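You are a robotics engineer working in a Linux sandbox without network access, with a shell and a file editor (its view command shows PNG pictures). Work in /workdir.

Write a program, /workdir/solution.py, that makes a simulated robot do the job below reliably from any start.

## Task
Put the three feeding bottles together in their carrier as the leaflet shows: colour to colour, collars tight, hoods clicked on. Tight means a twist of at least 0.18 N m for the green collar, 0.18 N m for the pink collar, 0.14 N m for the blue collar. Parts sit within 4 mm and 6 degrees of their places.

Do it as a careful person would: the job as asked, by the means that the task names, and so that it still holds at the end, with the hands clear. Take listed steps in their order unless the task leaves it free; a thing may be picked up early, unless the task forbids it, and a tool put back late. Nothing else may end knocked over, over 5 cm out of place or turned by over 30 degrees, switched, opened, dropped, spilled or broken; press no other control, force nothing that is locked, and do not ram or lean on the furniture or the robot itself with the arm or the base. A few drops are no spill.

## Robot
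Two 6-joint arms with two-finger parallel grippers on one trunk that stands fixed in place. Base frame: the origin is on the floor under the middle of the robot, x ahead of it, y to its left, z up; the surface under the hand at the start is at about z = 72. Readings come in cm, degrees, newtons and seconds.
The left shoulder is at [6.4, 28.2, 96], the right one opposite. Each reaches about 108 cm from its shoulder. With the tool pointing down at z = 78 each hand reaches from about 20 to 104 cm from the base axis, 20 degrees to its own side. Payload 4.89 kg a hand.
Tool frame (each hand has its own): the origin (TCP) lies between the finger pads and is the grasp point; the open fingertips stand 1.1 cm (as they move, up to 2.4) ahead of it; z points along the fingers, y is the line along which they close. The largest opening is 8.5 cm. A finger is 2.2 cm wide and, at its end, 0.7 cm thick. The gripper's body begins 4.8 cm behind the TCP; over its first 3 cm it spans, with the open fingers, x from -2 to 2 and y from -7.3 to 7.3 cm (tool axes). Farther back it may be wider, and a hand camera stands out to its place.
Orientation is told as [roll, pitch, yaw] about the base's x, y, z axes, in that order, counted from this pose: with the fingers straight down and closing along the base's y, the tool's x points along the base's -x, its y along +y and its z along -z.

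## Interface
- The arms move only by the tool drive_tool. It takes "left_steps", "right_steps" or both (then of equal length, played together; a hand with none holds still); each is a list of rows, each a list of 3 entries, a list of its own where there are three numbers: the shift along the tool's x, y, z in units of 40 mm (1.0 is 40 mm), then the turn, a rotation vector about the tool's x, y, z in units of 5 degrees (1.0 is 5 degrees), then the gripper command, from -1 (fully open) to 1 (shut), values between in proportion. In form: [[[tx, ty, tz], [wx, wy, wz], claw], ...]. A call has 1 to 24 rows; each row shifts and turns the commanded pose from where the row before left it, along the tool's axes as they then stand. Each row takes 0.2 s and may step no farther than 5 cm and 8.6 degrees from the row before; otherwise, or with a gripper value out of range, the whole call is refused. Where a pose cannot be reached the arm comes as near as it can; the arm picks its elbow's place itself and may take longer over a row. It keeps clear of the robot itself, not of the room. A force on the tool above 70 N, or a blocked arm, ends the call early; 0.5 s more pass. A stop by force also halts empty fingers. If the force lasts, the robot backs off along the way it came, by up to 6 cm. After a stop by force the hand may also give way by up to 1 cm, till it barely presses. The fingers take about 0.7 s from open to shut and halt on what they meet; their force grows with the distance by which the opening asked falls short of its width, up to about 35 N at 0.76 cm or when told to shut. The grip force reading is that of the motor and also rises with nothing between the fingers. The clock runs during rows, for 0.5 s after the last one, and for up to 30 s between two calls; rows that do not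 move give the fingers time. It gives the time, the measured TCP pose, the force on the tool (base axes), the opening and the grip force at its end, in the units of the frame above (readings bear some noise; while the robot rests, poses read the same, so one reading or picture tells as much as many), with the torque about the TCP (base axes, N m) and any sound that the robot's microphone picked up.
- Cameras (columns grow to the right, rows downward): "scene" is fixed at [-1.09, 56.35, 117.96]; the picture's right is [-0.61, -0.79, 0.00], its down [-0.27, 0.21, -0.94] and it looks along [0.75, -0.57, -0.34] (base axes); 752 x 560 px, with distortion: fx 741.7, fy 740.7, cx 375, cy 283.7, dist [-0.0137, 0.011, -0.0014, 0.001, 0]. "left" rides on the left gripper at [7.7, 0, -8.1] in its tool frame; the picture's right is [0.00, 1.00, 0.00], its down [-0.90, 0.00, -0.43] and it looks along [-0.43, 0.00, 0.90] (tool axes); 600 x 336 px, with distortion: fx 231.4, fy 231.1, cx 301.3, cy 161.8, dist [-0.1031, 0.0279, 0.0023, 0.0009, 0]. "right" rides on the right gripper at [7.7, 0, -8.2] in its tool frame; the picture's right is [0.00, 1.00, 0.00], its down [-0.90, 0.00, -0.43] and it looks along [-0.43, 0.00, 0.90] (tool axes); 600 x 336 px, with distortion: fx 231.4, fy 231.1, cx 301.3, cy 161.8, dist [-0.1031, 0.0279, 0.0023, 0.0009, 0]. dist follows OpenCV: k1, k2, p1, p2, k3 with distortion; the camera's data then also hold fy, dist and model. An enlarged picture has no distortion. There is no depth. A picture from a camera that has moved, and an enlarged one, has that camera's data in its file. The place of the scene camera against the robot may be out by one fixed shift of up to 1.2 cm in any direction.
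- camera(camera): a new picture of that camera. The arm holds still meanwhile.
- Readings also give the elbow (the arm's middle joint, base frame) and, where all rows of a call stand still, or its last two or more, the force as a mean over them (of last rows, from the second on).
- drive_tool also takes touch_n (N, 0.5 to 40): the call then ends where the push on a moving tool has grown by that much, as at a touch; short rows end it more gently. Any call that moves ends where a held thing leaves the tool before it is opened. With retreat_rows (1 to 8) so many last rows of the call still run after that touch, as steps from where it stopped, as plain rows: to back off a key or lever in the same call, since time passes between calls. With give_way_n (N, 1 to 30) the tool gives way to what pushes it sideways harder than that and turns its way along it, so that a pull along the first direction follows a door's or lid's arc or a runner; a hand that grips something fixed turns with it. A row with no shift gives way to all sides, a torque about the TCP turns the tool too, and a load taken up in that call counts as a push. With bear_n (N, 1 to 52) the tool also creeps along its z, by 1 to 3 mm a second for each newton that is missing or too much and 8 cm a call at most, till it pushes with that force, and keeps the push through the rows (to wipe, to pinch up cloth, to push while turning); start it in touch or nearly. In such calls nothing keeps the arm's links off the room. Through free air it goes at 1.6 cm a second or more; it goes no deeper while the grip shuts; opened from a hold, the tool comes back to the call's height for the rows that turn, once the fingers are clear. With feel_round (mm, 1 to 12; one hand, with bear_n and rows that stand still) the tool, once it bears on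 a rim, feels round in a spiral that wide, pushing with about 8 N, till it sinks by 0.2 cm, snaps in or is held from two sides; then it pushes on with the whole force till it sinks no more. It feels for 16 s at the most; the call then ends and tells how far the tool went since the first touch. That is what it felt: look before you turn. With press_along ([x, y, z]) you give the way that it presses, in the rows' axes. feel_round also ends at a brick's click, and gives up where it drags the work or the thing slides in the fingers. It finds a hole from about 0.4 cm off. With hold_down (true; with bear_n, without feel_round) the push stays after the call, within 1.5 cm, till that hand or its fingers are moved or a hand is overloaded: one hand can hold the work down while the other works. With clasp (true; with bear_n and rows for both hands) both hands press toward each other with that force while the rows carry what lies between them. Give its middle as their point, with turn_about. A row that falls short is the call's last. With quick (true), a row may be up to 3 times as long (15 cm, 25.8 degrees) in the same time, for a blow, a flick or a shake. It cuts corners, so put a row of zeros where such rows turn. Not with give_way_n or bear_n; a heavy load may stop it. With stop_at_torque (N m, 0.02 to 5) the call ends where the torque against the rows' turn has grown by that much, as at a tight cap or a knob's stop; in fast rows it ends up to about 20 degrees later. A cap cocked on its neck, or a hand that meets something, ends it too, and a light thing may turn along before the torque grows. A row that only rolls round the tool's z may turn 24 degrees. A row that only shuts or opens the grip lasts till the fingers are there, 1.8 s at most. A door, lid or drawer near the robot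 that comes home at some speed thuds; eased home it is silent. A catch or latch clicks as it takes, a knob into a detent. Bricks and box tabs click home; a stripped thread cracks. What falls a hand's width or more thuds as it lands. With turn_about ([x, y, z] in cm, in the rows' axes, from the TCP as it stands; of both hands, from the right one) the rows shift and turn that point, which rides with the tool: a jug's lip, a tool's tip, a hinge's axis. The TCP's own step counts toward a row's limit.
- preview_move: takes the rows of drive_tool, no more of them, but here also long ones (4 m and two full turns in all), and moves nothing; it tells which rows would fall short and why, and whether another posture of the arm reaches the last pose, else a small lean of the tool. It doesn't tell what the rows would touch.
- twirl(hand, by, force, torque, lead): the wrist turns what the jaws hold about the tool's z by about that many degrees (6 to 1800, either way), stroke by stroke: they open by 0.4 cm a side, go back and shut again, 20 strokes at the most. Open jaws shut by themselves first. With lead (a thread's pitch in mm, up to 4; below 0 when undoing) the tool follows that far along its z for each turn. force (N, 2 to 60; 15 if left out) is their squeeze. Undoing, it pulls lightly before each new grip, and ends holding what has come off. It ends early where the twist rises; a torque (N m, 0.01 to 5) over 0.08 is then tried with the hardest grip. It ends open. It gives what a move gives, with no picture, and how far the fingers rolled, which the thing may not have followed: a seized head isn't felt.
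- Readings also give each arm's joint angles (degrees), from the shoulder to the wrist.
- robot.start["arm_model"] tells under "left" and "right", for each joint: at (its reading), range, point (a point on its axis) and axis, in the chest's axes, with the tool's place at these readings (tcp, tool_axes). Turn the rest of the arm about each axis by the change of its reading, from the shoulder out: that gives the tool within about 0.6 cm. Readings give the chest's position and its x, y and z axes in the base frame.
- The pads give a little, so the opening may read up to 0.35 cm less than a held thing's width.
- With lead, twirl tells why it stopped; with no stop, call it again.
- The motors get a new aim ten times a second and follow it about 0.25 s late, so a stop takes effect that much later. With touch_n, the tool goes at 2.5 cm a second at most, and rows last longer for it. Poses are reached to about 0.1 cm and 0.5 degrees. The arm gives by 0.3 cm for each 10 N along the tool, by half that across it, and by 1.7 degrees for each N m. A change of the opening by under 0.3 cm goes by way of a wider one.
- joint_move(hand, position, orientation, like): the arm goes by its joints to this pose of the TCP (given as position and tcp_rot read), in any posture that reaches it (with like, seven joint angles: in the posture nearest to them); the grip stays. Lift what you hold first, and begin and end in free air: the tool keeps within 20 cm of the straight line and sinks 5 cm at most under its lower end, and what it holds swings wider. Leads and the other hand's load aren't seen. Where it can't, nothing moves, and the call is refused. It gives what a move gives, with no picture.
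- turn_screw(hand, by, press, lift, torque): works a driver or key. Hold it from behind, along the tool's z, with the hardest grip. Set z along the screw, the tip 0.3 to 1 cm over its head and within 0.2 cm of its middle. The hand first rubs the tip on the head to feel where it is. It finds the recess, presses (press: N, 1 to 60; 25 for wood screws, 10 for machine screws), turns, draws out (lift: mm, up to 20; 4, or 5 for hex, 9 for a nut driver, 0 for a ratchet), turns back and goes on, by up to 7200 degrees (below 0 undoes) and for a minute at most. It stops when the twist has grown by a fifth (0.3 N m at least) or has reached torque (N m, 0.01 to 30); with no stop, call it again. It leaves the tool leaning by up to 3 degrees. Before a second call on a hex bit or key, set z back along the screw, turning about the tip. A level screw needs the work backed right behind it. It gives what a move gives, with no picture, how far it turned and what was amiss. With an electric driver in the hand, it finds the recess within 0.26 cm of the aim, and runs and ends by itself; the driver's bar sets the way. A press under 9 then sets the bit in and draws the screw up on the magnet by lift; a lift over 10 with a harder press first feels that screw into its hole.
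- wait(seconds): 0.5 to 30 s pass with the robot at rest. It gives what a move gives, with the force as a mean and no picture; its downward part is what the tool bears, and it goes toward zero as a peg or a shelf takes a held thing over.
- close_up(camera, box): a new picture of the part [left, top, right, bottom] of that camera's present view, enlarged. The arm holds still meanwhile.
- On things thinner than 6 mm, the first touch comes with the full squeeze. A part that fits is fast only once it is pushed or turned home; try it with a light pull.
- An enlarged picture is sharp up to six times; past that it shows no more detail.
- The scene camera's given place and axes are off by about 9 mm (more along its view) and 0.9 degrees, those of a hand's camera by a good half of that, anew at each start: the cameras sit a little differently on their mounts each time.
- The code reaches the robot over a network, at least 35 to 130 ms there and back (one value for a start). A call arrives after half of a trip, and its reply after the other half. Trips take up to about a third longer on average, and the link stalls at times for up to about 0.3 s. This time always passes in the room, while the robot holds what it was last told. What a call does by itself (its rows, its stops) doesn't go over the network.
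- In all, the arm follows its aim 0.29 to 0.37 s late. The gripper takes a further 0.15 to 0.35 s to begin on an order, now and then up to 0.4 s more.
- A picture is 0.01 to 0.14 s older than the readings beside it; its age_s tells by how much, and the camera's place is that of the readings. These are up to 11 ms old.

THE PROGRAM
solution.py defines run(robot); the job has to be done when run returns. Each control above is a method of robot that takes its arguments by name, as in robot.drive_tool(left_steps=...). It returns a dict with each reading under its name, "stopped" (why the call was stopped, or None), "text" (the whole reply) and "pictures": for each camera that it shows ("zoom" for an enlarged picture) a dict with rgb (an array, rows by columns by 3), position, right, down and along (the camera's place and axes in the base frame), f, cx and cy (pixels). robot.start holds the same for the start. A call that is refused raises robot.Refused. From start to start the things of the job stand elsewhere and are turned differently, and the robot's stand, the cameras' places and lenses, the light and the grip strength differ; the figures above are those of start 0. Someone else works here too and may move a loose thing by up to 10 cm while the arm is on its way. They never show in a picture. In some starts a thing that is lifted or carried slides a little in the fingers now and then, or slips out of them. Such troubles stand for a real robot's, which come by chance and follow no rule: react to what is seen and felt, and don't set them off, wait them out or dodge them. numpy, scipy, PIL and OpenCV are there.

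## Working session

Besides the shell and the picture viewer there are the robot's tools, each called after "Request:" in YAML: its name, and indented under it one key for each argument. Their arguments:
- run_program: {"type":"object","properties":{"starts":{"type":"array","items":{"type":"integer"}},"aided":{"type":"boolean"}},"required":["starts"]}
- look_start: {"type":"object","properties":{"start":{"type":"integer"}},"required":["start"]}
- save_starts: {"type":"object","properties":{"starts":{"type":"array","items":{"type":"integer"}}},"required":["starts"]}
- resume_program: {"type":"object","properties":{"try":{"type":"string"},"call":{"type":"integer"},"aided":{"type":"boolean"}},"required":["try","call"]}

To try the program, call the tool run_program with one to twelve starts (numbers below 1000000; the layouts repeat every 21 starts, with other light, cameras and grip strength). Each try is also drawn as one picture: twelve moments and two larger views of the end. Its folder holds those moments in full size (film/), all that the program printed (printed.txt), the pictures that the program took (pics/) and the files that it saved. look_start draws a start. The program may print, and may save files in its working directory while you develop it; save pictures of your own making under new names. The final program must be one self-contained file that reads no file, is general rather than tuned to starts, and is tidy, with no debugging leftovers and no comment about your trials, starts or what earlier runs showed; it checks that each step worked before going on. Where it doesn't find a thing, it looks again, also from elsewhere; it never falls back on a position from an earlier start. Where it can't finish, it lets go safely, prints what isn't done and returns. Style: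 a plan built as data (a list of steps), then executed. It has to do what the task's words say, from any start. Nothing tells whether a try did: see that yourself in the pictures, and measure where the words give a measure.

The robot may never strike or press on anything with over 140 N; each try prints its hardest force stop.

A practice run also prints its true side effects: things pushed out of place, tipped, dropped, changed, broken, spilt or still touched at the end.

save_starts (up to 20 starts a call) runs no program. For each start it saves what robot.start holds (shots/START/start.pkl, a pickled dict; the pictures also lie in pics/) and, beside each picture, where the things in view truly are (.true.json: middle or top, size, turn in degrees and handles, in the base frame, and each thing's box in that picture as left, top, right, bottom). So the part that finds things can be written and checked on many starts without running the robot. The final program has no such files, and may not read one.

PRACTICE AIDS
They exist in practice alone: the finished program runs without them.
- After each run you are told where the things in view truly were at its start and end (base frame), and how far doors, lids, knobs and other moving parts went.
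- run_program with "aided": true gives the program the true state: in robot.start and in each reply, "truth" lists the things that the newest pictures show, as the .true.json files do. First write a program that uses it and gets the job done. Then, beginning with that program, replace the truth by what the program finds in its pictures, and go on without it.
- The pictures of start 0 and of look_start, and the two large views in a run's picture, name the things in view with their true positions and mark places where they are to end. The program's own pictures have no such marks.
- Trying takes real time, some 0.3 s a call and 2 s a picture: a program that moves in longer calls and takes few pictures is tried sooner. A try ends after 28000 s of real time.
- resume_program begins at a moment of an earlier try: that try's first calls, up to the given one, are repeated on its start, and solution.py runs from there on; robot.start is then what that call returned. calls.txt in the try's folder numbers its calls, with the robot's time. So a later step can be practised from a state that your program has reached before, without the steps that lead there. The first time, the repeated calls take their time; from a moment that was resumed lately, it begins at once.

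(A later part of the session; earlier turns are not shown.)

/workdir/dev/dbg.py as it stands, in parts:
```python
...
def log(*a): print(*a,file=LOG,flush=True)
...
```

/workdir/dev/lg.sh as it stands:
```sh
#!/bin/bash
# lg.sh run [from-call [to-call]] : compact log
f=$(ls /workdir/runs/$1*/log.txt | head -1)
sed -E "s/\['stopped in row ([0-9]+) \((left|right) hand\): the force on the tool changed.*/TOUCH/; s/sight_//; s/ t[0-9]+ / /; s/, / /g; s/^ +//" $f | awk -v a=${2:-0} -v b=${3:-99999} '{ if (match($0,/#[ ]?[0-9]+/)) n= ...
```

Request:
run_program:
  starts: [1,2,3,4,5,6,7,8]
  aided: true

```text
start 1: the program ran to its end; ended at 1401 s after 845 calls; force stops 0; side effects: bottles vent0 broken; bottles vent2 broken; picture: runs/018_start1/film.png
truly, at the start (base frame, cm): green feeding bottle middle [76.8, 22.3, 78.6], turned -108.0 degrees; vent tube middle [71.3, 37.0, 76.3], turned -11.0 degrees; teat middle [70.0, 23.6, 75.0], turned 88.0 degrees; pink feeding bottle middle [61.5, 37.1, 77.6], turned 124.0 degrees; vent tube middle [62.9, 27.2, 74.2], turned 14.0 degrees; teat middle [46.4, 16.7, 74.5], turned 133.0 degrees; blue feeding bottle middle [65.4, 15.0, 78.6], turned 76.0 degrees; vent tube middle [51.6, 6.9, 74.2], turned 41.0 degrees; teat middle [60.0, -5.8, 75.0], turned -28.0 degrees; green collar middle [65.2, -43.0, 73.0], turned 98.0 degrees; green hood middle [75.5, -30.7, 75.5], turned 57.0 degrees; pink collar middle [72.4, -21.3, 74.0], turned -178.0 degrees; pink hood middle [72.4, -42.7, 75.0], turned -88.0 degrees; blue collar middle [48.6, -5.0, 74.0], turned -75.0 degrees; blue hood middle [57.1, -36.0, 75.5], turned -21.0 degrees; grey draining board middle [63.5, -3.0, 74.7], turned -90.0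 degrees
truly, at the end (base frame, cm): green feeding bottle middle [69.7, 5.1, 79.2], turned -123.0 degrees; pink feeding bottle middle [69.6, -3.1, 79.2], turned 76.0 degrees; teat middle [69.7, 5.1, 87.1], turned 116.0 degrees; blue feeding bottle middle [69.7, -11.2, 79.2], turned 30.0 degrees; vent tube middle [69.6, -11.3, 81.6], turned 39.0 degrees; teat middle [69.7, -11.2, 87.1], turned -15.0 degrees; green collar middle [69.7, 5.1, 84.7], turned 67.0 degrees; green hood middle [69.7, 5.1, 87.5], turned 87.0 degrees; pink collar middle [69.6, -3.1, 84.7], turned 145.0 degrees; pink hood middle [69.6, -3.1, 87.5], turned -152.0 degrees; blue collar middle [69.7, -11.2, 84.7], turned -159.0 degrees; blue hood middle [69.7, -11.2, 87.5], turned 10.0 degrees
Trying to put the teat at the green mark: the fingers missed the amber teat.
Trying to put the teat at the pink mark: the amber teat stopped 0.8 cm short of its place.
Trying to put the teat at the green mark: the amber teat stopped 0.7 cm short of its place.
Trying to put the teat at the green mark: the amber teat stopped 0.7 cm short of its place.
Trying to put the collar at the green mark: the green collar stopped 1.0 cm short of its place.
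Trying to put the collar at the green mark: the green collar stopped 1.0 cm short of its place.
Trying to put the collar at the blue mark: the blue collar stopped 0.5 cm short of its place.
All three bottles are put together.

start 2: the program ran to its end; ended at 1265 s after 735 calls; force stops 0; side effects: none; picture: runs/018_start2/film.png
truly, at the start (base frame, cm): green feeding bottle middle [67.4, 21.0, 78.6], turned -107.0 degrees; vent tube middle [40.6, 4.8, 76.3], turned 27.0 degrees; teat middle [72.7, 12.3, 75.0], turned -15.0 degrees; pink feeding bottle middle [43.8, 32.8, 78.6], turned -109.0 degrees; vent tube middle [48.6, 10.4, 74.2], turned -6.0 degrees; teat middle [47.9, -13.2, 75.0], turned 126.0 degrees; blue feeding bottle middle [66.6, 47.5, 74.6], turned 173.0 degrees; vent tube middle [56.2, 31.1, 74.2], turned -72.0 degrees; teat middle [61.7, -22.1, 75.0], turned 15.0 degrees; green collar middle [69.2, -33.5, 74.0], turned -127.0 degrees; green hood middle [47.9, -39.6, 74.5], turned -114.0 degrees; pink collar middle [41.7, -6.6, 73.6], turned -174.0 degrees; pink hood middle [41.0, -26.2, 75.0], turned -164.0 degrees; blue collar middle [41.5, 17.5, 73.6], turned -121.0 degrees; blue hood middle [72.4, -24.7, 75.5], turned 178.0 degrees; bottle carrier middle [63.9, 2.0, 74.9], turned -90.0 degrees
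truly, at the end (base frame, cm): green feeding bottle middle [64.4, 10.3, 79.2], turned -121.0 degrees; pink feeding bottle middle [64.5, 2.0, 79.2], turned -155.0 degrees; blue feeding bottle middle [64.6, -6.1, 79.2], turned 156.0 degrees; green collar middle [64.4, 10.3, 84.7], turned -99.0 degrees; green hood middle [64.4, 10.3, 87.5], turned -84.0 degrees; pink collar middle [64.5, 2.0, 84.7], turned -148.0 degrees; pink hood middle [64.5, 2.0, 87.5], turned -135.0 degrees; blue collar middle [64.6, -6.1, 84.7], turned 152.0 degrees; blue hood middle [64.6, -6.1, 87.5], turned -137.0 degrees
Trying to put the teat at the green mark: the amber teat stopped 0.7 cm short of its place.
Trying to put the collar at the blue mark: the blue collar stopped 0.4 cm short of its place.
All three bottles are put together.

start 3: the program ran to its end; ended at 671 s after 454 calls; force stops 0; side effects: bottles vent1 broken; picture: runs/018_start3/film.png
truly, at the start (base frame, cm): green feeding bottle middle [62.3, 19.8, 78.6], turned 98.0 degrees; vent tube middle [57.3, 27.4, 76.3], turned -164.0 degrees; teat middle [30.9, -20.4, 74.0], turned 62.0 degrees; pink feeding bottle middle [38.2, -4.2, 78.6], turned 167.0 degrees; vent tube middle [31.2, -3.0, 76.3], turned -170.0 degrees; teat middle [64.7, -19.0, 74.7], turned 172.0 degrees; blue feeding bottle middle [43.9, 28.9, 77.6], turned 175.0 degrees; vent tube middle [35.7, 27.5, 76.3], turned -24.0 degrees; teat middle [31.6, 5.6, 74.5], turned 147.0 degrees; green collar middle [39.4, -13.4, 74.0], turned -82.0 degrees; green hood middle [42.5, -53.0, 75.0], turned 94.0 degrees; pink collar middle [32.4, -45.1, 73.7], turned -121.0 degrees; pink hood middle [53.6, -53.6, 74.5], turned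 129.0 degrees; blue collar middle [40.5, -24.2, 74.0], turned 135.0 degrees; blue hood middle [57.1, -32.0, 75.5], turned 98.0 degrees; bottle leaflet middle [78.5, -21.2, 85.3], turned -90.0 degrees
truly, at the end (base frame, cm): green feeding bottle middle [54.6, -4.9, 79.2], turned 67.0 degrees; teat middle [54.6, -5.0, 87.1], turned -74.0 degrees; pink feeding bottle middle [54.6, -13.1, 79.2], turned -148.0 degrees; teat middle [54.7, -13.0, 87.1], turned -173.0 degrees; blue feeding bottle middle [54.5, -21.3, 79.2], turned 130.0 degrees; vent tube middle [54.7, -12.9, 81.6], turned -69.0 degrees; teat middle [54.5, -21.3, 87.1], turned -76.0 degrees; green collar middle [54.6, -4.9, 85.3], turned 158.0 degrees; green hood middle [42.5, -53.0, 75.0], turned 94.0 degrees; pink collar middle [32.4, -45.1, 73.7], turned -121.0 degrees; pink hood middle [53.6, -53.6, 74.5], turned 129.0 degrees; blue collar middle [54.5, -21.3, 85.4], turned 105.0 degrees; blue hood middle [57.1, -32.0, 75.5], turned 98.0 degrees
Trying to put the teat at the green mark: the amber teat stopped 0.7 cm short of its place.
Trying to put the collar at the green mark: the green collar stopped 0.8 cm short of its place.
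Trying to put the collar at the pink mark: the left hand fell short.
Trying to put the collar at the pink mark: the left hand fell short.
Trying to put the collar at the pink mark: the left hand fell short.
Trying to put the collar at the pink mark: the left hand fell short.
Trying to put the collar at the pink mark: the left hand fell short.
Not done: put the collar at the pink mark; tighten the collar at the green mark; tighten the collar at the pink mark; tighten the collar at the blue mark; put the hood at the green mark; put the hood at the pink mark; put the hood at the blue mark

start 4: the program ran to its end; ended at 1274 s after 732 calls; force stops 0; side effects: bottles vent2 broken; picture: runs/018_start4/film.png
truly, at the start (base frame, cm): green feeding bottle middle [59.6, 31.0, 78.6], turned 87.0 degrees; vent tube middle [60.3, 22.7, 74.2], turned -153.0 degrees; teat middle [69.7, 32.8, 74.7], turned 157.0 degrees; pink feeding bottle middle [54.3, 42.8, 77.6], turned -54.0 degrees; vent tube middle [37.7, 24.2, 76.3], turned -153.0 degrees; teat middle [47.7, 21.6, 75.0], turned 98.0 degrees; blue feeding bottle middle [47.2, 15.1, 78.6], turned -95.0 degrees; vent tube middle [36.5, 37.0, 76.3], turned 170.0 degrees; teat middle [47.2, 3.3, 75.0], turned -115.0 degrees; green collar middle [67.2, -31.2, 74.0], turned 129.0 degrees; green hood middle [53.4, -33.2, 75.5], turned -35.0 degrees; pink collar middle [42.9, -31.4, 74.0], turned -166.0 degrees; pink hood middle [53.9, -16.3, 75.5], turned 168.0 degrees; blue collar middle [40.9, -20.1, 74.0], turned -30.0 degrees; blue hood middle [62.8, -16.9, 75.5], turned -129.0 degrees; bottle carrier middle [58.9, 2.0, 74.9], turned -90.0 degrees
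truly, at the end (base frame, cm): green feeding bottle middle [59.5, 10.0, 79.2], turned 72.0 degrees; teat middle [59.6, 1.8, 87.1], turned 159.0 degrees; pink feeding bottle middle [59.6, 1.9, 79.2], turned -97.0 degrees; vent tube middle [59.5, 10.1, 81.6], turned -167.0 degrees; blue feeding bottle middle [59.5, -6.4, 79.2], turned -3.0 degrees; teat middle [59.6, 10.1, 87.1], turned -130.0 degrees; green collar middle [59.5, 10.0, 84.7], turned 82.0 degrees; green hood middle [59.5, 10.0, 87.5], turned -6.0 degrees; pink collar middle [59.6, 1.9, 84.7], turned -165.0 degrees; pink hood middle [59.6, 1.9, 87.5], turned 164.0 degrees; blue collar middle [59.5, -6.4, 84.7], turned -143.0 degrees; blue hood middle [59.5, -6.4, 87.5], turned -144.0 degrees
Trying to put the tube at the blue mark: the white tube needs another grasp.
Trying to put the teat at the green mark: the amber teat stopped 0.7 cm short of its place.
Trying to put the teat at the pink mark: the fingers missed the amber teat.
All three bottles are put together.

start 5: the program ran to its end; ended at 1353 s after 734 calls; force stops 0; side effects: none; picture: runs/018_start5/film.png
truly, at the start (base frame, cm): green feeding bottle middle [70.3, 19.8, 78.6], turned -75.0 degrees; vent tube middle [44.4, 5.9, 73.6], turned -135.0 degrees; teat middle [54.2, 30.7, 74.5], turned -125.0 degrees; pink feeding bottle middle [63.2, 36.5, 74.6], turned -180.0 degrees; vent tube middle [40.5, 19.1, 76.3], turned 175.0 degrees; teat middle [66.2, 10.4, 75.0], turned 33.0 degrees; blue feeding bottle middle [53.8, 10.8, 78.6], turned 174.0 degrees; vent tube middle [58.0, 19.8, 74.2], turned -112.0 degrees; teat middle [51.4, -25.8, 75.0], turned -178.0 degrees; green collar middle [63.2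, -37.4, 74.0], turned 151.0 degrees; green hood middle [41.3, -19.3, 75.0], turned -76.0 degrees; pink collar middle [51.2, -46.1, 73.7], turned -127.0 degrees; pink hood middle [46.6, -36.1, 75.5], turned -25.0 degrees; blue collar middle [55.3, -37.0, 74.0], turned -175.0 degrees; blue hood middle [75.3, -35.8, 75.1], turned 158.0 degrees; grey draining board middle [58.5, -8.0, 74.7], turned -90.0 degrees
truly, at the end (base frame, cm): green feeding bottle middle [64.5, 0.2, 79.2], turned -107.0 degrees; pink feeding bottle middle [64.6, -8.0, 79.2], turned 158.0 degrees; teat middle [64.6, -8.0, 87.1], turned -13.0 degrees; blue feeding bottle middle [64.5, -16.3, 79.2], turned -110.0 degrees; teat middle [64.5, 0.2, 87.1], turned -169.0 degrees; green collar middle [64.5, 0.2, 84.7], turned -166.0 degrees; green hood middle [64.5, 0.2, 87.5], turned -60.0 degrees; pink collar middle [64.6, -8.0, 84.7], turned 166.0 degrees; pink hood middle [64.6, -8.0, 87.5], turned 6.0 degrees; blue collar middle [64.5, -16.3, 84.7], turned 147.0 degrees; blue hood middle [64.5, -16.3, 87.5], turned -75.0 degrees
Trying to put the tube at the green mark: the white tube is not where it was.
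Trying to put the tube at the pink mark: the white tube is not where it was.
All three bottles are put together.

start 6: the program ran to its end; ended at 1450 s after 849 calls; force stops 0; side effects: bottles vent0 broken; bottles vent1 broken; bottles vent2 broken; picture: runs/018_start6/film.png
truly, at the start (base frame, cm): green feeding bottle middle [51.3, 22.0, 78.6], turned -173.0 degrees; vent tube middle [37.4, 15.6, 76.3], turned 2.0 degrees; teat middle [52.5, 31.9, 74.0], turned 81.0 degrees; pink feeding bottle middle [77.9, 24.4, 74.6], turned -85.0 degrees; vent tube middle [36.7, -12.2, 76.3], turned 14.0 degrees; teat middle [36.5, -18.9, 74.5], turned 164.0 degrees; blue feeding bottle middle [48.2, 1.6, 78.6], turned -100.0 degrees; vent tube middle [36.3, 2.1, 76.3], turned 83.0 degrees; teat middle [36.2, -25.3, 74.0], turned 103.0 degrees; green collar middle [42.8, -34.5, 74.0], turned -4.0 degrees; green hood middle [62.5, -42.9, 75.5], turned -135.0 degrees; pink collar middle [66.3, -31.5, 74.0], turned 115.0 degrees; pink hood middle [45.0, -7.5, 75.5], turned -177.0 degrees; blue collar middle [45.2, -43.0, 74.0], turned 91.0 degrees; blue hood middle [57.5, -27.9, 75.5], turned 54.0 degrees; bottle carrier middle [58.9, -8.0, 74.9], turned -90.0 degrees
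truly, at the end (base frame, cm): green feeding bottle middle [59.7, 0.1, 79.2], turned 158.0 degrees; pink feeding bottle middle [59.7, -8.1, 79.2], turned -77.0 degrees; teat middle [59.7, -16.2, 87.1], turned 164.0 degrees; blue feeding bottle middle [59.7, -16.2, 79.2], turned -146.0 degrees; green collar middle [59.7, 0.1, 84.7], turned -35.0 degrees; green hood middle [59.7, 0.1, 87.5], turned -105.0 degrees; pink collar middle [59.7, -8.1, 84.7], turned 54.0 degrees; pink hood middle [59.7, -8.1, 87.5], turned -153.0 degrees; blue collar middle [59.7, -16.2, 84.7], turned 81.0 degrees; blue hood middle [59.7, -16.2, 87.5], turned 69.0 degrees
Trying to put the teat at the green mark: the amber teat stopped 0.7 cm short of its place.
Trying to put the teat at the green mark: the amber teat stopped 0.8 cm short of its place.
Trying to put the teat at the green mark: the amber teat stopped 0.8 cm short of its place.
Trying to put the collar at the pink mark: the pink collar stopped 1.0 cm short of its place.
Trying to put the collar at the pink mark: the pink collar stopped 1.0 cm short of its place.
Trying to put the hood at the pink mark: the fingers missed the pink hood.
All three bottles are put together.

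start 7: the program ran to its end; ended at 1295 s after 787 calls; force stops 0; side effects: none; picture: runs/018_start7/film.png
truly, at the start (base frame, cm): green feeding bottle middle [73.3, 19.6, 78.6], turned -14.0 degrees; vent tube middle [60.6, 23.8, 74.2], turned 74.0 degrees; teat middle [52.9, -1.0, 75.0], turned 28.0 degrees; pink feeding bottle middle [66.6, 38.2, 74.6], turned 14.0 degrees; vent tube middle [49.0, 11.7, 74.2], turned -74.0 degrees; teat middle [41.4, 1.7, 74.0], turned -91.0 degrees; blue feeding bottle middle [61.1, 33.3, 77.6], turned -28.0 degrees; vent tube middle [50.9, 21.5, 74.2], turned 135.0 degrees; teat middle [41.3, -40.3, 74.0], turned 156.0 degrees; green collar middle [49.9, -9.5, 74.0], turned -47.0 degrees; green hood middle [53.8, -22.3, 75.5], turned -116.0 degrees; pink collar middle [41.4, -29.5, 73.5], turned 141.0 degrees; pink hood middle [55.3, -32.4, 75.5], turned -88.0 degrees; blue collar middle [45.6, -20.9, 74.0], turned -59.0 degrees; blue hood middle [53.8, -39.7, 75.5], turned 159.0 degrees; bottle carrier middle [63.9, -8.0, 74.9], turned -90.0 degrees
truly, at the end (base frame, cm): green feeding bottle middle [64.6, 0.2, 79.2], turned -44.0 degrees; pink feeding bottle middle [64.6, -8.0, 79.2], turned -153.0 degrees; teat middle [64.7, -16.1, 87.1], turned -127.0 degrees; blue feeding bottle middle [64.6, -16.2, 79.2], turned -75.0 degrees; green collar middle [64.6, 0.2, 84.7], turned -33.0 degrees; green hood middle [64.6, 0.2, 87.5], turned -84.0 degrees; pink collar middle [64.6, -8.0, 84.7], turned 156.0 degrees; pink hood middle [64.6, -8.0, 87.5], turned -105.0 degrees; blue collar middle [64.6, -16.2, 84.7], turned 153.0 degrees; blue hood middle [64.6, -16.2, 87.5], turned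 -165.0 degrees
Trying to put the teat at the blue mark: the amber teat stopped 0.8 cm short of its place.
Trying to put the teat at the blue mark: the amber teat stopped 0.8 cm short of its place.
Trying to put the teat at the blue mark: the amber teat stopped 0.8 cm short of its place.
All three bottles are put together.

start 8: the program ran to its end; ended at 941 s after 611 calls; force stops 0; side effects: none; picture: runs/018_start8/film.png
truly, at the start (base frame, cm): green feeding bottle middle [61.4, 11.8, 78.6], turned 124.0 degrees; vent tube middle [76.3, 17.3, 73.6], turned 87.0 degrees; teat middle [49.4, -21.4, 75.0], turned 118.0 degrees; pink feeding bottle middle [61.3, 32.4, 77.6], turned -122.0 degrees; vent tube middle [45.4, 12.7, 76.3], turned 23.0 degrees; teat middle [72.3, 9.2, 75.0], turned -64.0 degrees; blue feeding bottle middle [68.3, 24.1, 78.6], turned 93.0 degrees; vent tube middle [46.0, 23.7, 76.3], turned -74.0 degrees; teat middle [46.8, -7.6, 74.5], turned -107.0 degrees; green collar middle [49.4, -32.3, 74.0], turned -124.0 degrees; green hood middle [74.0, -29.8, 75.5], turned 48.0 degrees; pink collar middle [59.4, -39.0, 74.0], turned -35.0 degrees; pink hood middle [63.6, -26.5, 75.5], turned -100.0 degrees; blue collar middle [55.9, -9.8, 74.0], turned -145.0 degrees; blue hood middle [66.2, -48.0, 74.5], turned -166.0 degrees; bottle carrier middle [68.9, -8.0, 74.9], turned -90.0 degrees
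truly, at the end (base frame, cm): green feeding bottle middle [69.5, 0.3, 79.2], turned 96.0 degrees; vent tube middle [69.5, -16.3, 81.6], turned 77.0 degrees; teat middle [69.6, -7.9, 87.1], turned 133.0 degrees; pink feeding bottle middle [69.6, -7.9, 79.2], turned -172.0 degrees; vent tube middle [69.6, -7.9, 81.6], turned -6.0 degrees; teat middle [69.5, -16.4, 87.1], turned 57.0 degrees; blue feeding bottle middle [69.6, -16.3, 79.2], turned 53.0 degrees; vent tube middle [69.6, 0.3, 81.6], turned -104.0 degrees; teat middle [15.9, -8.0, 6.6], turned -155.0 degrees; green collar middle [49.4, -32.3, 74.0], turned -124.0 degrees; green hood middle [74.0, -29.8, 75.5], turned 48.0 degrees; pink collar middle [59.4, -39.0, 74.0], turned -35.0 degrees; pink hood middle [63.6, -26.5, 75.5], turned -100.0 degrees; blue collar middle [56.0, -9.9, 74.0], turned -145.0 degrees; blue hood middle [66.2, -48.0, 74.5], turned -166.0 degrees
Trying to put the teat at the green mark: the amber teat has been moved.
Trying to put the teat at the blue mark: the amber teat stopped 0.7 cm short of its place.
Trying to put the teat at the green mark: there is no way to take the amber teat.
Trying to put the teat at the green mark: there is no way to take the amber teat.
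Trying to put the teat at the green mark: there is no way to take the amber teat.
Trying to put the teat at the green mark: there is no way to take the amber teat.
Not done: put the teat at the green mark; put the collar at the green mark; put the collar at the pink mark; put the collar at the blue mark; tighten the collar at the green mark; tighten the collar at the pink mark; tighten the collar at the blue mark; put the hood at the green mark; put the hood at the pink mark; put the hood at the blue mark
```

```bash
cd /workdir; for d in runs/018*; do echo $d $(stat -c %y $d/solution.py | cut -c12-19) $(stat -c %y $d/printed.txt | cut -c12-19) $(tail -2 $d/log.txt); done; for s in 1 2 3 4 5 6 7 8; do echo "== $s"; grep -E "reach.*w(1.7|3.6)|>put.*tube|heard|tube.*ERR.*inspect|inspect.*tube|TROUBLE.*tube" runs/018_start$s/log.txt | grep -v "snap" | cut -c1-170; done
```

```text
runs/018_start1 19:20:30 19:51:05 cpu 55 calls 845 time 1401.1 wall {'drive_tool': 1612, 'camera': 26, 'close_up': 103}
runs/018_start2 19:20:30 19:47:59 cpu 50 calls 735 time 1264.6 wall {'drive_tool': 1437, 'camera': 25, 'close_up': 98}
runs/018_start3 19:19:58 19:30:13 cpu 41 calls 454 time 670.8 wall {'drive_tool': 454, 'camera': 19, 'close_up': 66}
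runs/018_start4 19:20:00 19:48:44 cpu 54 calls 732 time 1273.5 wall {'drive_tool': 1507, 'camera': 30, 'close_up': 96}
runs/018_start5 19:19:59 19:49:14 cpu 69 calls 734 time 1352.8 wall {'drive_tool': 1515, 'camera': 33, 'close_up': 97}
runs/018_start6 19:20:30 19:51:40 cpu 54 calls 849 time 1449.9 wall {'drive_tool': 1647, 'camera': 28, 'close_up': 103}
runs/018_start7 19:19:59 19:49:22 cpu 48 calls 787 time 1294.7 wall {'drive_tool': 1557, 'camera': 24, 'close_up': 97}
runs/018_start8 19:20:27 19:37:20 cpu 133 calls 611 time 940.9 wall {'drive_tool': 697, 'camera': 87, 'close_up': 53}
== 1
>put #162 tube green
  reach #171 t239 left w1.7 lean 0
    # 172 left {} [71.16, 37.04, 82.35] gap 1.45 F [-0.4, 0.1, -0.5] M [0.0, -0.01, -0.02] ['heard: crack']
  inspect #193 t270 white tube sc 0.33 d [-0.05, -0.25, 0.02] ERR [-0.05, -0.16, 0.02] tilt 1.7/0
>put #194 tube pink
  reach #202 t285 left w1.7 lean -50
  inspect #222 t316 white tube sc 0.48 d [0.03, -0.01, -0.03] ERR [0.05, 0.07, -0.03] tilt 0.2/0
>put #224 tube blue
  reach #233 t333 left w1.7 lean -50
    # 234 left {} [55.61, 3.0, 76.48] gap 1.46 F [0.6, -0.1, -0.4] M [0.02, -0.01, 0.0] ['heard: crack']
  inspect #252 t362 white tube sc 0.40 d [0.17, 0.03, -0.01] ERR [0.05, 0.03, -0.01] tilt 0.3/0
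== 2
>put #161 tube green
  reach #168 t248 left w1.7 lean 0
  inspect #187 t275 white tube sc 0.49 d [-0.07, -0.03, -0.01] ERR [-0.04, -0.06, 0.02] tilt 0.7/0
>put #188 tube pink
  reach #195 t289 left w1.7 lean -50
  inspect #218 t321 white tube sc 0.56 d [0.1, -0.05, -0.03] ERR [0.04, -0.01, 0.0] tilt 0.7/0
>put #219 tube blue
  reach #229 t341 left w3.6 lean 80
  inspect #249 t376 white tube sc 0.50 d [0.1, -0.04, 0.02] ERR [-0.03, -0.12, 0.06] tilt 0.9/0
== 3
>put #162 tube green
  reach #170 t232 left w1.7 lean 0
  inspect #189 t260 white tube sc 0.35 d [0.0, -0.01, -0.04] ERR [0.02, 0.05, -0.04] tilt 0.9/0
>put #190 tube pink
  reach #200 t276 left w1.7 lean 0
  inspect #220 t304 white tube sc 0.37 d [0.07, 0.14, -0.02] ERR [0.01, -0.01, -0.02] tilt 1.0/0
>put #221 tube blue
  reach #233 t326 right w1.7 lean 0
    # 234 right {} [31.21, -2.96, 82.48] gap 1.44 F [0.3, 1.1, 0.2] M [-0.02, 0.04, -0.01] ['heard: crack']
  inspect #252 t353 white tube sc 0.45 d [-0.01, 0.26, 0.01] ERR [-0.07, 0.24, 0.01] tilt 2.2/0
== 4
>put #154 tube green
  reach #162 t234 left w1.7 lean 0
  inspect #180 t262 white tube sc 0.52 d [-0.12, -0.07, -0.03] ERR [0.01, -0.08, -0.01] tilt 1.0/0
>put #182 tube pink
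  reach #189 t276 left w1.7 lean 0
    # 190 left {} [36.53, 36.94, 82.34] gap 1.36 F [-0.6, -0.2, 0.7] M [-0.01, 0.0, 0.02] ['heard: crack']
  inspect #208 t306 white tube sc 0.44 d [-0.0, -0.11, -0.03] ERR [-0.03, -0.11, 0.0] tilt 2.7/0
>put #209 tube blue
TROUBLE #213 the white tube needs another grasp
>put #213 tube blue
  reach #221 t326 left w1.7 lean -50
  inspect #239 t357 white tube sc 0.59 d [0.06, -0.06, -0.05] ERR [0.06, -0.07, -0.02] tilt 0.5/0
== 5
>put #158 tube green
TROUBLE #163 the white tube is not where it was
>put #180 tube pink
TROUBLE #185 the white tube is not where it was
>put #202 tube blue
  reach #210 t336 left w1.7 lean 0
  inspect #228 t365 white tube sc 0.48 d [-0.01, -0.12, 0.01] ERR [-0.03, -0.04, 0.02] tilt 0.4/0
>put #229 tube green
  reach #239 t389 right w1.7 lean -60
  inspect #260 t423 white tube sc 0.54 d [0.14, 0.03, -0.01] ERR [0.03, -0.1, -0.0] tilt 0.5/0
>put #261 tube pink
  reach #270 t444 left w1.7 lean 70
  inspect #290 t476 white tube sc 0.54 d [-0.01, -0.06, -0.01] ERR [0.01, -0.05, -0.0] tilt 0.2/0
== 6
>put #166 tube green
  reach #174 t260 left w1.7 lean 0
    # 175 left {} [37.36, 15.6, 82.45] gap 1.45 F [0.3, 0.8, 0.2] M [-0.01, -0.03, 0.0] ['heard: crack']
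  inspect #194 t289 white tube sc 0.37 d [0.06, -0.02, -0.04] ERR [0.03, 0.03, 0.01] tilt 0.9/0
>put #195 tube pink
  reach #206 t310 right w1.7 lean 0
    # 207 right {} [36.65, -12.2, 82.45] gap 1.41 F [0.2, 0.2, -0.9] M [-0.03, 0.02, 0.04] ['heard: crack']
  inspect #225 t339 white tube sc 0.38 d [0.01, 0.07, -0.05] ERR [0.02, 0.02, -0.01] tilt 2.5/0
>put #226 tube blue
  reach #237 t360 left w1.7 lean 0
    # 238 left {} [36.29, 2.19, 82.49] gap 1.4 F [0.4, 0.7, 0.1] M [-0.01, 0.0, -0.01] ['heard: crack']
  inspect #256 t389 white tube sc 0.38 d [-0.1, -0.3, 0.04] ERR [-0.19, -0.2, 0.08] tilt 3.0/0
== 7
>put #164 tube green
  reach #174 t249 left w1.7 lean -50
  inspect #194 t279 white tube sc 0.54 d [-0.02, -0.09, -0.01] ERR [-0.01, 0.0, 0.05] tilt 0.1/0
>put #196 tube pink
  reach #204 t295 left w1.7 lean -60
  inspect #222 t324 white tube sc 0.53 d [0.13, 0.01, -0.02] ERR [0.07, 0.01, 0.04] tilt 0.5/0
>put #223 tube blue
  reach #231 t341 left w1.7 lean -60
  inspect #251 t373 white tube sc 0.56 d [0.07, 0.09, -0.02] ERR [0.05, -0.01, 0.04] tilt 0.6/0
== 8
>put #158 tube green
  reach #166 t227 left w1.7 lean 0
  inspect #183 t253 white tube sc 0.42 d [0.05, -0.0, -0.01] ERR [0.02, -0.03, 0.02] tilt 0.1/0
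>put #184 tube pink
  reach #193 t267 left w1.7 lean 0
  inspect #213 t295 white tube sc 0.41 d [-0.01, -0.04, -0.01] ERR [0.04, -0.05, 0.03] tilt 0.4/0
>put #214 tube blue
  reach #222 t309 left w1.7 lean -80
  inspect #241 t340 white tube sc 0.57 d [-0.03, -0.04, -0.03] ERR [0.04, 0.02, 0.01] tilt 0.5/0
    # 243 left {} [42.06, 55.01, 106.04] gap 3.16 F [-0.2, 0.1, 0.6] M [0.02, 0.03, 0.01] ['the left forearm leant on something, up to 17 N', 'heard: thud']
```

```bash
cd /workdir && sed -i 's|^f=.*|f=$(ls /workdir/runs/$1*/log.txt \| head -1)|' dev/lg.sh; dev/lg.sh 018_start8 214 300 | cut -c1-230; echo; grep -h "fell short\|leant\|thud" runs/018_start3/log.txt | head -8 | cut -c1-400; grep -h "#.*\['" runs/018*/log.txt | sed -E "s/.*M \[[^]]*\] //; s/[0-9.]+/N/g" | sort | uniq -c | sort -rn | cut -c1-260
```

```text
>put #214 tube blue
loose #217 white tube sc 0.65 d [0.03 0.3 -0.23] ERR [-0.02 0.05 0.01] tilt 86.2/87
loose #219 white tube sc 0.66 d [-0.0 -0.0 0.02] ERR [-0.02 0.05 0.03] tilt 86.1/87
reach #222 left w1.7 lean -80
standing #230 blue bottle sc 0.52 d [0.04 -0.02 0.0] ERR [-0.03 -0.04 -0.01] tilt 0.0/0
load #232 gap 1.57 sc 0.56 change 0.08 ERR [0.06 0.01 0.0] tilt 0.7/1
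# 237 left {'touch_n': 5} [68.24 -16.34 86.74] gap 1.57 F [0.3 -0.2 -0.2] M [0.01 0.03 0.03] ['the left forearm leant on something up to 25 N' 'stopped in row 12 (left hand): the force on the tool cha
lower #237 short 0.05 F [0.3 -0.2 -0.2]
# 238 left {} [68.24 -16.35 86.79] gap 3.16 F [0.4 -0.4 0.4] M [0.01 -0.02 0.01] ['the left forearm leant on something up to 11 N']
# 239 left {} [61.85 -16.31 87.93] gap 3.16 F [-0.5 -0.1 -0.5] M [-0.02 0.01 -0.03] ['the left forearm leant on something up to 26 N']
inspect #241 white tube sc 0.57 d [-0.03 -0.04 -0.03] ERR [0.04 0.02 0.01] tilt 0.5/0
# 242 right {} [41.88 -55.24 106.05] gap 8.53 F [0.3 0.6 0.6] M [-0.02 -0.03 0.02] ['the left forearm leant on something up to 19 N']
>put #242 teat green
# 243 left {} [42.06 55.01 106.04] gap 3.16 F [-0.2 0.1 0.6] M [0.02 0.03 0.01] ['the left forearm leant on something up to 17 N' 'heard: thud']
TROUBLE #245 the amber teat has been moved
>survey #245
find_parts #263 ho0.83 co0.75 co0.73 co0.73 ho0.69 ho0.61 te0.61 te0.58
find_parts #281 ho0.85 co0.72 co0.71 co0.68 ho0.66 ho0.62 te0.68 te0.57
find_parts #299 co0.74 ho0.73 co0.72 co0.72 ho0.71 ho0.58 te0.56 te0.54

TROUBLE #407 the left hand fell short
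TROUBLE #441 the left hand fell short
TROUBLE #445 the left hand fell short
TROUBLE #449 the left hand fell short
TROUBLE #453 the left hand fell short
     56 ['stopped in row N (left hand): the force on the tool changed by as much as was asked; the commanded pose now l']
     36 ['stopped in row N (right hand): the force on the tool changed by as much as was asked; the commanded pose now ']
     18 ['left hand out of reach, approached as far as the arm can: row N (row N: the arm would meet the other arm; shor']
     17 ['stopped in row N (left hand): the torque grew by the amount asked; the commanded pose is now the measured one']
     10 ['stopped in row N (left hand): the force on the tool changed by as much as was asked; the commanded pose now li']
      9 ['heard: snap']
      9 ['heard: snap', 'stopped in row N (right hand): the force on the tool changed by as much as was asked; the commanded pose now ']
      8 ['stopped in row N (right hand): the force on the tool changed by as much as was asked; the commanded pose now l']
      7 ['stopped in row N (right hand): the torque grew by the amount asked; the commanded pose is now the measured one']
      7 ['heard: crack']
      3 ['the left forearm leant on something, up to N N']
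      2 ['left hand out of reach, approached as far as the arm can: row N (row N: the arm would meet the other arm; sh']
      1 ['the left forearm leant on something, up to N N', 'stopped in row N (left hand): the force on the tool changed by as much as was asked; the commanded pose now l']
      1 ['the left forearm leant on something, up to N N', 'heard: thud']
```

View /workdir/runs/018_start8/film.png

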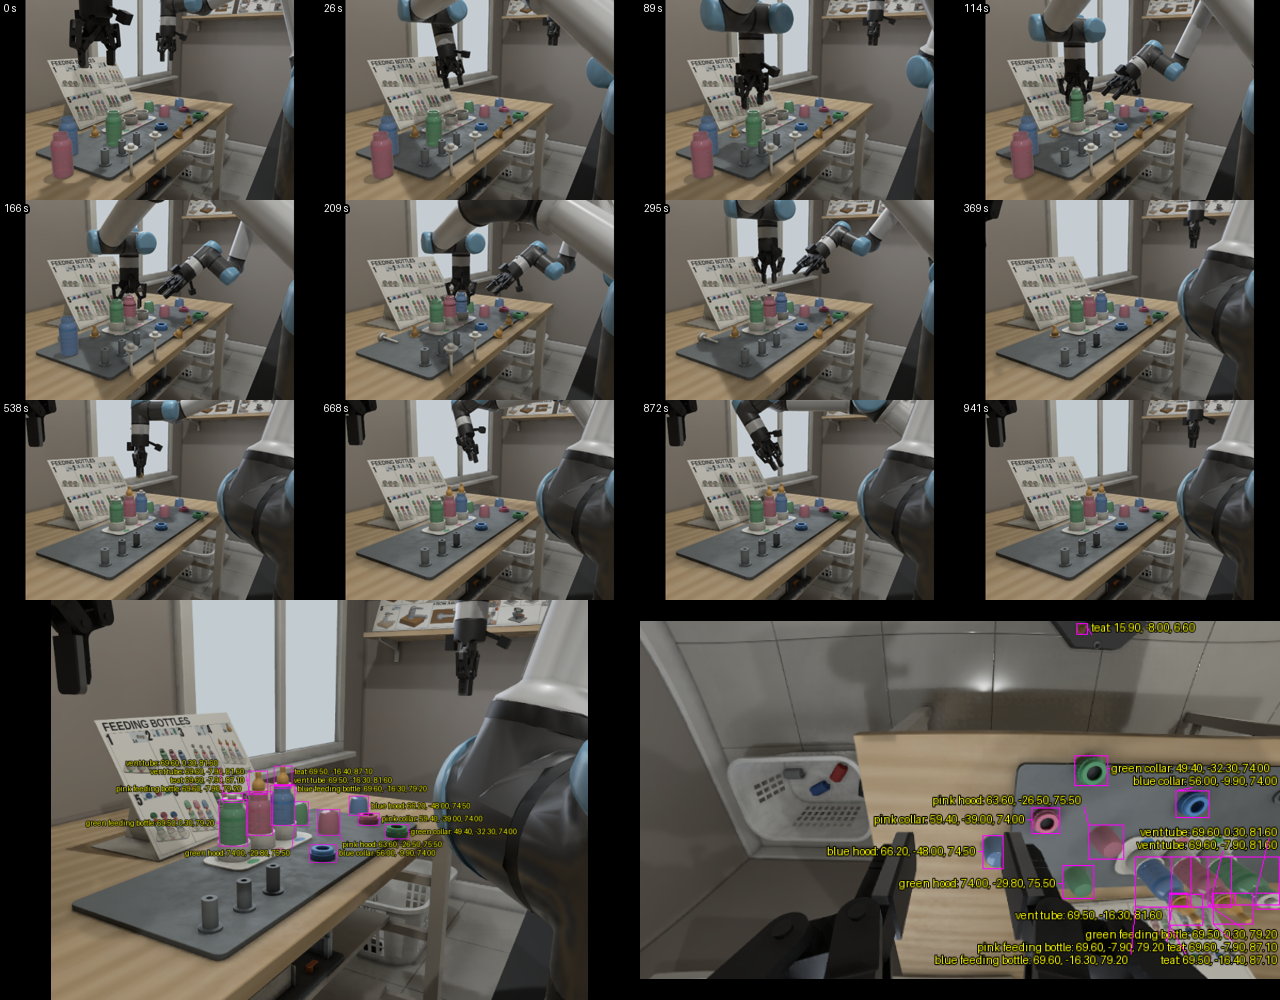

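```bash
cd /workdir && grep -H "other arm" runs/018*/log.txt | sed -E "s/runs.018_start//; s/log.txt: *//; s/gap.*\['/ /; s/hand out of reach, approached as far as the arm can//" | cut -c1-140; dev/lg.sh 018_start3 385 445 | grep -v "other arm" | cut -c1-130
```

```text
3/# 403 left {} [32.86, -25.59, 87.86]  left : row 19 (row 19: the arm would meet the other arm; sh']
3/# 405 left {} [32.9, -25.58, 87.85]  left : row 1 (row 1: the arm would meet the other arm; shor']
3/# 406 left {} [32.91, -25.58, 87.85]  left : row 1 (row 1: the arm would meet the other arm; shor']
3/# 407 left {} [32.9, -25.58, 87.85]  left : row 1 (row 1: the arm would meet the other arm; shor']
3/# 437 left {} [33.26, -26.06, 87.67]  left : row 19 (row 19: the arm would meet the other arm; sh']
3/# 439 left {} [33.24, -26.07, 87.68]  left : row 1 (row 1: the arm would meet the other arm; shor']
3/# 440 left {} [33.24, -26.07, 87.68]  left : row 1 (row 1: the arm would meet the other arm; shor']
3/# 441 left {} [33.24, -26.07, 87.68]  left : row 1 (row 1: the arm would meet the other arm; shor']
3/# 442 left {} [33.24, -26.07, 87.68]  left : row 1 (row 1: the arm would meet the other arm; shor']
3/# 443 left {} [33.24, -26.07, 87.68]  left : row 1 (row 1: the arm would meet the other arm; shor']
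3/# 444 left {} [33.24, -26.07, 87.68]  left : row 1 (row 1: the arm would meet the other arm; shor']
3/# 445 left {} [33.24, -26.07, 87.68]  left : row 1 (row 1: the arm would meet the other arm; shor']
3/# 446 left {} [33.24, -26.07, 87.68]  left : row 1 (row 1: the arm would meet the other arm; shor']
3/# 447 left {} [33.24, -26.07, 87.68]  left : row 1 (row 1: the arm would meet the other arm; shor']
3/# 448 left {} [33.24, -26.07, 87.68]  left : row 1 (row 1: the arm would meet the other arm; shor']
3/# 449 left {} [33.24, -26.07, 87.68]  left : row 1 (row 1: the arm would meet the other arm; shor']
3/# 450 left {} [33.24, -26.07, 87.68]  left : row 1 (row 1: the arm would meet the other arm; shor']
3/# 451 left {} [33.24, -26.07, 87.68]  left : row 1 (row 1: the arm would meet the other arm; shor']
3/# 452 left {} [33.24, -26.07, 87.68]  left : row 1 (row 1: the arm would meet the other arm; shor']
3/# 453 left {} [33.24, -26.07, 87.68]  left : row 1 (row 1: the arm would meet the other arm; shor']
standing #386 green bottle sc 0.51 d [0.03 -0.17 0.0] ERR [-0.03 -0.04 -0.05] tilt 0.0/0
load #388 gap 5.02 sc 0.67 change 0.01 ERR [-0.06 0.01 -0.05] tilt 0.3/1
# 395 right {'touch_n': 8} [54.67 -4.93 86.61] gap 5.02 F [0.0 0.1 0.4] M [0.01 0.04 0.03] TOUCH
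lower #395 short 0.04 F [0.0 0.1 0.4]
inspect #399 green collar sc 0.61 d [-0.01 -0.01 0.1] ERR [-0.04 -0.05 0.05] tilt 0.5/0
>put #401 collar pink
TROUBLE #407 the left hand fell short
>put #407 collar blue
loose #411 blue collar sc 0.58 d [-0.02 -0.0 -0.13] ERR [0.01 -0.02 -0.08] tilt 0.0/0
loose #413 blue collar sc 0.58 d [-0.03 -0.0 0.04] ERR [-0.02 -0.02 -0.04] tilt 0.0/0
reach #415 right w5.04 lean 0
standing #422 blue bottle sc 0.49 d [0.03 -0.01 -0.0] ERR [0.07 0.03 -0.05] tilt 0.0/0
load #424 gap 5.05 sc 0.63 change 0.06 ERR [-0.09 0.0 -0.04] tilt 1.1/0
# 430 right {'touch_n': 8} [54.56 -21.34 86.71] gap 5.05 F [-0.7 -0.3 1.9] M [-0.02 0.01 0.01] TOUCH
lower #430 short 0.06 F [-0.7 -0.3 1.9]
inspect #434 blue collar sc 0.65 d [-0.12 -0.01 0.1] ERR [-0.04 0.02 -0.04] tilt 0.5/0
>put #435 collar pink
TROUBLE #441 the left hand fell short
>put #441 collar pink
TROUBLE #445 the left hand fell short
>put #445 collar pink
```

```bash
cd /workdir && python3 - <<'E'
import glob,re
for kind in ('teat','collar'):
  print(kind)
  for f in sorted(glob.glob('runs/018*/log.txt')):
    cur=None
    for l in open(f):
        if l.startswith('>'): cur=kind if l.startswith('>put') and f' {kind} ' in l else None; st=ld=None
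        if not cur: continue
        e=re.search(r'ERR (\[.*?\]) tilt (\S+)',l)
        if 'sight_standing' in l: st=(e.group(1) if e else None,re.search(r'sc (\S+)',l).group(1))
        if 'sight_load' in l: ld=(e.groups() if e else None,re.search(r'gap (\S+) sc (\S+)',l).groups())
        if 'lower #' in l:
            import numpy as np
            d=np.array(eval(st[0]))[:2]-np.array(eval(ld[0][0]))[:2] if st[0] and ld[0] else np.zeros(2)
            print(f[14],l.split()[1],l.split()[4],'base',st[0],st[1],'load',*ld[0],*ld[1],'=> %.2f'%np.linalg.norm(d), '***'*(float(l.split()[4])>.35))
E
```

```text
teat
1 #310 0.76 base [0.04, 0.05, -0.0] 0.50 load [-0.0, 0.06, -0.07] 1.2/1 2.55 0.66 => 0.04 ***
1 #325 0.04 base [0.03, -0.02, -0.0] 0.49 load [-0.09, 0.05, -0.07] 0.7/1 2.55 0.60 => 0.14 
1 #356 -0.05 base [0.01, 0.06, -0.0] 0.37 load [-0.04, 0.01, -0.05] 0.1/0 2.56 0.72 => 0.07 
1 #386 0.73 base [-0.01, -0.05, -0.0] 0.35 load [-0.08, 0.03, -0.12] 0.5/1 2.52 0.71 => 0.11 ***
1 #398 0.72 base [-0.04, -0.04, -0.0] 0.34 load [-0.08, 0.01, -0.12] 0.1/1 2.52 0.72 => 0.06 ***
1 #413 -0.05 base [-0.01, -0.03, -0.0] 0.35 load [0.03, 0.07, -0.11] 0.4/1 2.52 0.75 => 0.11 
2 #277 0.72 base [-0.01, -0.07, 0.03] 0.51 load [-0.01, -0.05, -0.05] 0.1/0 2.58 0.60 => 0.02 ***
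2 #290 -0.04 base [0.02, -0.06, 0.03] 0.51 load [0.0, 0.02, -0.05] 0.1/0 2.58 0.62 => 0.08 
2 #320 -0.02 base [0.03, -0.02, 0.03] 0.53 load [-0.05, -0.01, -0.04] 0.2/1 2.53 0.55 => 0.08 
2 #348 -0.01 base [-0.04, -0.03, 0.03] 0.48 load [-0.06, 0.07, -0.03] 0.0/0 2.57 0.60 => 0.10 
3 #275 0.71 base [-0.02, 0.08, 0.0] 0.37 load [-0.05, -0.03, -0.03] 1.9/2 2.53 0.69 => 0.11 ***
3 #290 0.01 base [-0.04, -0.06, 0.0] 0.42 load [-0.08, 0.01, -0.06] 1.0/1 2.53 0.56 => 0.08 
3 #319 -0.06 base [-0.03, -0.04, 0.0] 0.35 load [-0.1, -0.01, -0.17] 2.5/1 2.5 0.53 => 0.08 
3 #350 -0.02 base [-0.03, 0.05, 0.0] 0.39 load [0.04, 0.05, -0.1] 1.0/1 2.57 0.66 => 0.07 
4 #264 0.71 base [0.03, -0.02, 0.03] 0.53 load [-0.04, -0.01, -0.07] 1.0/0 2.53 0.70 => 0.07 ***
4 #280 -0.08 base [-0.01, -0.02, 0.03] 0.49 load [-0.07, -0.03, -0.12] 0.8/1 2.53 0.71 => 0.06 
4 #338 -0.05 base [0.0, -0.01, 0.03] 0.48 load [-0.08, -0.01, -0.09] 0.3/0 2.58 0.69 => 0.08 
4 #367 -0.09 base [-0.02, -0.11, 0.03] 0.37 load [-0.08, 0.04, -0.14] 0.4/0 2.51 0.56 => 0.16 
5 #314 0.03 base [-0.06, -0.01, 0.01] 0.42 load [-0.11, 0.01, -0.07] 0.5/0 2.58 0.60 => 0.05 
5 #341 -0.03 base [0.02, -0.03, 0.01] 0.51 load [-0.02, -0.01, -0.02] 0.7/1 2.52 0.66 => 0.04 
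5 #368 -0.01 base [-0.03, -0.03, 0.01] 0.54 load [0.02, 0.04, -0.06] 0.3/0 2.55 0.67 => 0.09 
6 #280 0.69 base [-0.05, -0.06, 0.04] 0.37 load [0.0, 0.04, -0.02] 2.1/2 2.55 0.72 => 0.11 ***
6 #294 0.77 base [0.06, 0.05, 0.04] 0.38 load [-0.02, 0.03, -0.06] 0.6/1 2.55 0.72 => 0.08 ***
6 #309 0.76 base [-0.02, 0.16, 0.04] 0.40 load [-0.03, -0.01, -0.06] 0.3/1 2.55 0.73 => 0.17 ***
6 #324 0.00 base [0.01, 0.04, 0.04] 0.37 load [-0.05, -0.02, -0.01] 0.3/0 2.55 0.70 => 0.08 
6 #359 -0.02 base [0.05, -0.09, 0.04] 0.33 load [-0.1, -0.06, -0.05] 2.8/3 2.57 0.63 => 0.15 
6 #392 -0.01 base [0.08, 0.17, 0.05] 0.39 load [0.01, 0.05, 0.01] 0.1/0 2.57 0.60 => 0.14 
7 #277 -0.03 base [0.03, 0.0, 0.06] 0.51 load [-0.04, -0.05, -0.05] 1.6/2 2.53 0.67 => 0.09 
7 #307 0.01 base [0.04, -0.02, 0.06] 0.47 load [-0.02, -0.04, 0.04] 0.2/0 2.51 0.69 => 0.06 
7 #339 0.78 base [0.02, -0.02, 0.06] 0.56 load [-0.04, 0.01, 0.02] 0.2/1 2.55 0.69 => 0.07 ***
7 #356 0.75 base [0.06, -0.02, 0.06] 0.57 load [-0.03, -0.04, -0.02] 0.4/0 2.55 0.68 => 0.09 ***
7 #371 0.80 base [0.06, -0.04, 0.06] 0.55 load [-0.04, 0.01, 0.02] 3.0/3 2.55 0.70 => 0.11 ***
7 #385 -0.00 base [0.05, -0.05, 0.06] 0.56 load [0.01, -0.03, -0.05] 0.7/1 2.55 0.71 => 0.04 
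8 #340 -0.01 base [-0.0, -0.06, 0.04] 0.41 load [-0.14, 0.02, -0.07] 2.1/1 2.55 0.58 => 0.16 
8 #370 0.74 base [-0.0, -0.08, 0.04] 0.47 load [-0.06, -0.06, -0.04] 0.4/1 2.52 0.64 => 0.06 ***
8 #386 -0.02 base [0.01, -0.09, 0.04] 0.47 load [-0.13, -0.01, -0.08] 0.8/3 2.52 0.62 => 0.16 
collar
1 #444 0.96 base [-0.06, -0.06, -0.05] 0.48 load [-0.04, -0.0, -0.04] 0.2/0 5.0 0.67 => 0.06 ***
1 #461 0.99 base [0.05, -0.04, -0.05] 0.48 load [-0.02, 0.03, -0.04] 0.5/0 5.0 0.69 => 0.10 ***
1 #474 0.03 base [0.06, -0.05, -0.05] 0.48 load [-0.06, 0.0, -0.02] 0.1/0 5.0 0.68 => 0.13 
1 #504 0.05 base [-0.02, -0.06, -0.05] 0.49 load [-0.04, 0.04, -0.02] 0.2/0 5.08 0.70 => 0.10 
1 #532 0.48 base [0.06, 0.06, -0.05] 0.47 load [-0.01, -0.02, -0.07] 0.9/1 4.99 0.75 => 0.11 ***
1 #546 0.14 base [0.05, 0.07, -0.05] 0.48 load [-0.05, -0.0, -0.07] 0.1/1 4.99 0.74 => 0.12 
2 #378 0.05 base [0.05, -0.04, -0.02] 0.57 load [-0.06, -0.05, -0.0] 1.2/1 5.03 0.72 => 0.11 
2 #407 0.04 base [0.07, 0.08, -0.02] 0.54 load [-0.04, 0.04, -0.01] 2.2/2 5.11 0.73 => 0.12 
2 #437 0.43 base [0.02, 0.09, -0.02] 0.59 load [-0.09, -0.02, 0.02] 1.3/2 5.07 0.74 => 0.16 ***
2 #452 0.10 base [0.01, 0.03, -0.02] 0.65 load [-0.06, 0.0, 0.02] 1.9/2 5.07 0.74 => 0.08 
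3 #379 0.82 base [-0.03, -0.03, -0.05] 0.52 load [-0.06, -0.03, -0.03] 0.6/0 5.02 0.69 => 0.03 ***
3 #395 0.04 base [-0.03, -0.04, -0.05] 0.51 load [-0.06, 0.01, -0.05] 0.3/1 5.02 0.67 => 0.06 
3 #430 0.06 base [0.07, 0.03, -0.05] 0.49 load [-0.09, 0.0, -0.04] 1.1/0 5.05 0.63 => 0.16 
4 #395 0.04 base [0.01, -0.09, -0.02] 0.61 load [-0.02, 0.0, 0.03] 1.1/1 5.02 0.74 => 0.09 
4 #422 0.05 base [0.0, -0.04, -0.02] 0.63 load [0.01, 0.01, -0.03] 0.4/0 4.93 0.70 => 0.05 
4 #449 0.08 base [0.03, -0.02, -0.02] 0.53 load [-0.02, 0.02, 0.01] 1.7/1 5.09 0.79 => 0.06 
5 #397 0.09 base [-0.02, 0.01, -0.04] 0.55 load [-0.06, -0.04, -0.06] 0.9/0 4.91 0.64 => 0.06 
5 #424 0.07 base [0.02, -0.01, -0.04] 0.53 load [-0.01, 0.01, -0.02] 1.5/1 4.94 0.70 => 0.04 
5 #450 0.11 base [-0.02, -0.05, -0.04] 0.59 load [-0.05, -0.01, -0.04] 0.7/0 4.98 0.77 => 0.05 
6 #420 0.04 base [-0.01, 0.02, -0.01] 0.49 load [-0.03, -0.02, 0.04] 0.5/1 5.06 0.73 => 0.04 
6 #450 0.98 base [-0.02, 0.06, -0.01] 0.47 load [-0.0, -0.01, -0.05] 2.1/2 5.08 0.74 => 0.07 ***
6 #465 0.97 base [-0.02, 0.04, -0.01] 0.48 load [-0.05, -0.02, 0.01] 0.6/1 5.08 0.73 => 0.07 ***
6 #483 0.05 base [0.01, 0.07, -0.01] 0.52 load [-0.04, 0.01, -0.05] 0.4/0 5.08 0.69 => 0.08 
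6 #514 0.11 base [0.05, 0.04, -0.01] 0.51 load [-0.03, -0.04, 0.01] 1.7/1 4.94 0.75 => 0.11 
7 #416 0.04 base [0.05, -0.04, 0.01] 0.55 load [-0.04, -0.0, 0.03] 0.5/0 5.1 0.73 => 0.10 
7 #445 0.07 base [0.01, 0.03, 0.01] 0.58 load [0.03, -0.02, -0.03] 1.7/1 5.08 0.74 => 0.05 
7 #478 0.12 base [0.04, 0.07, 0.01] 0.59 load [0.02, 0.01, 0.02] 0.5/0 4.89 0.76 => 0.06 
```

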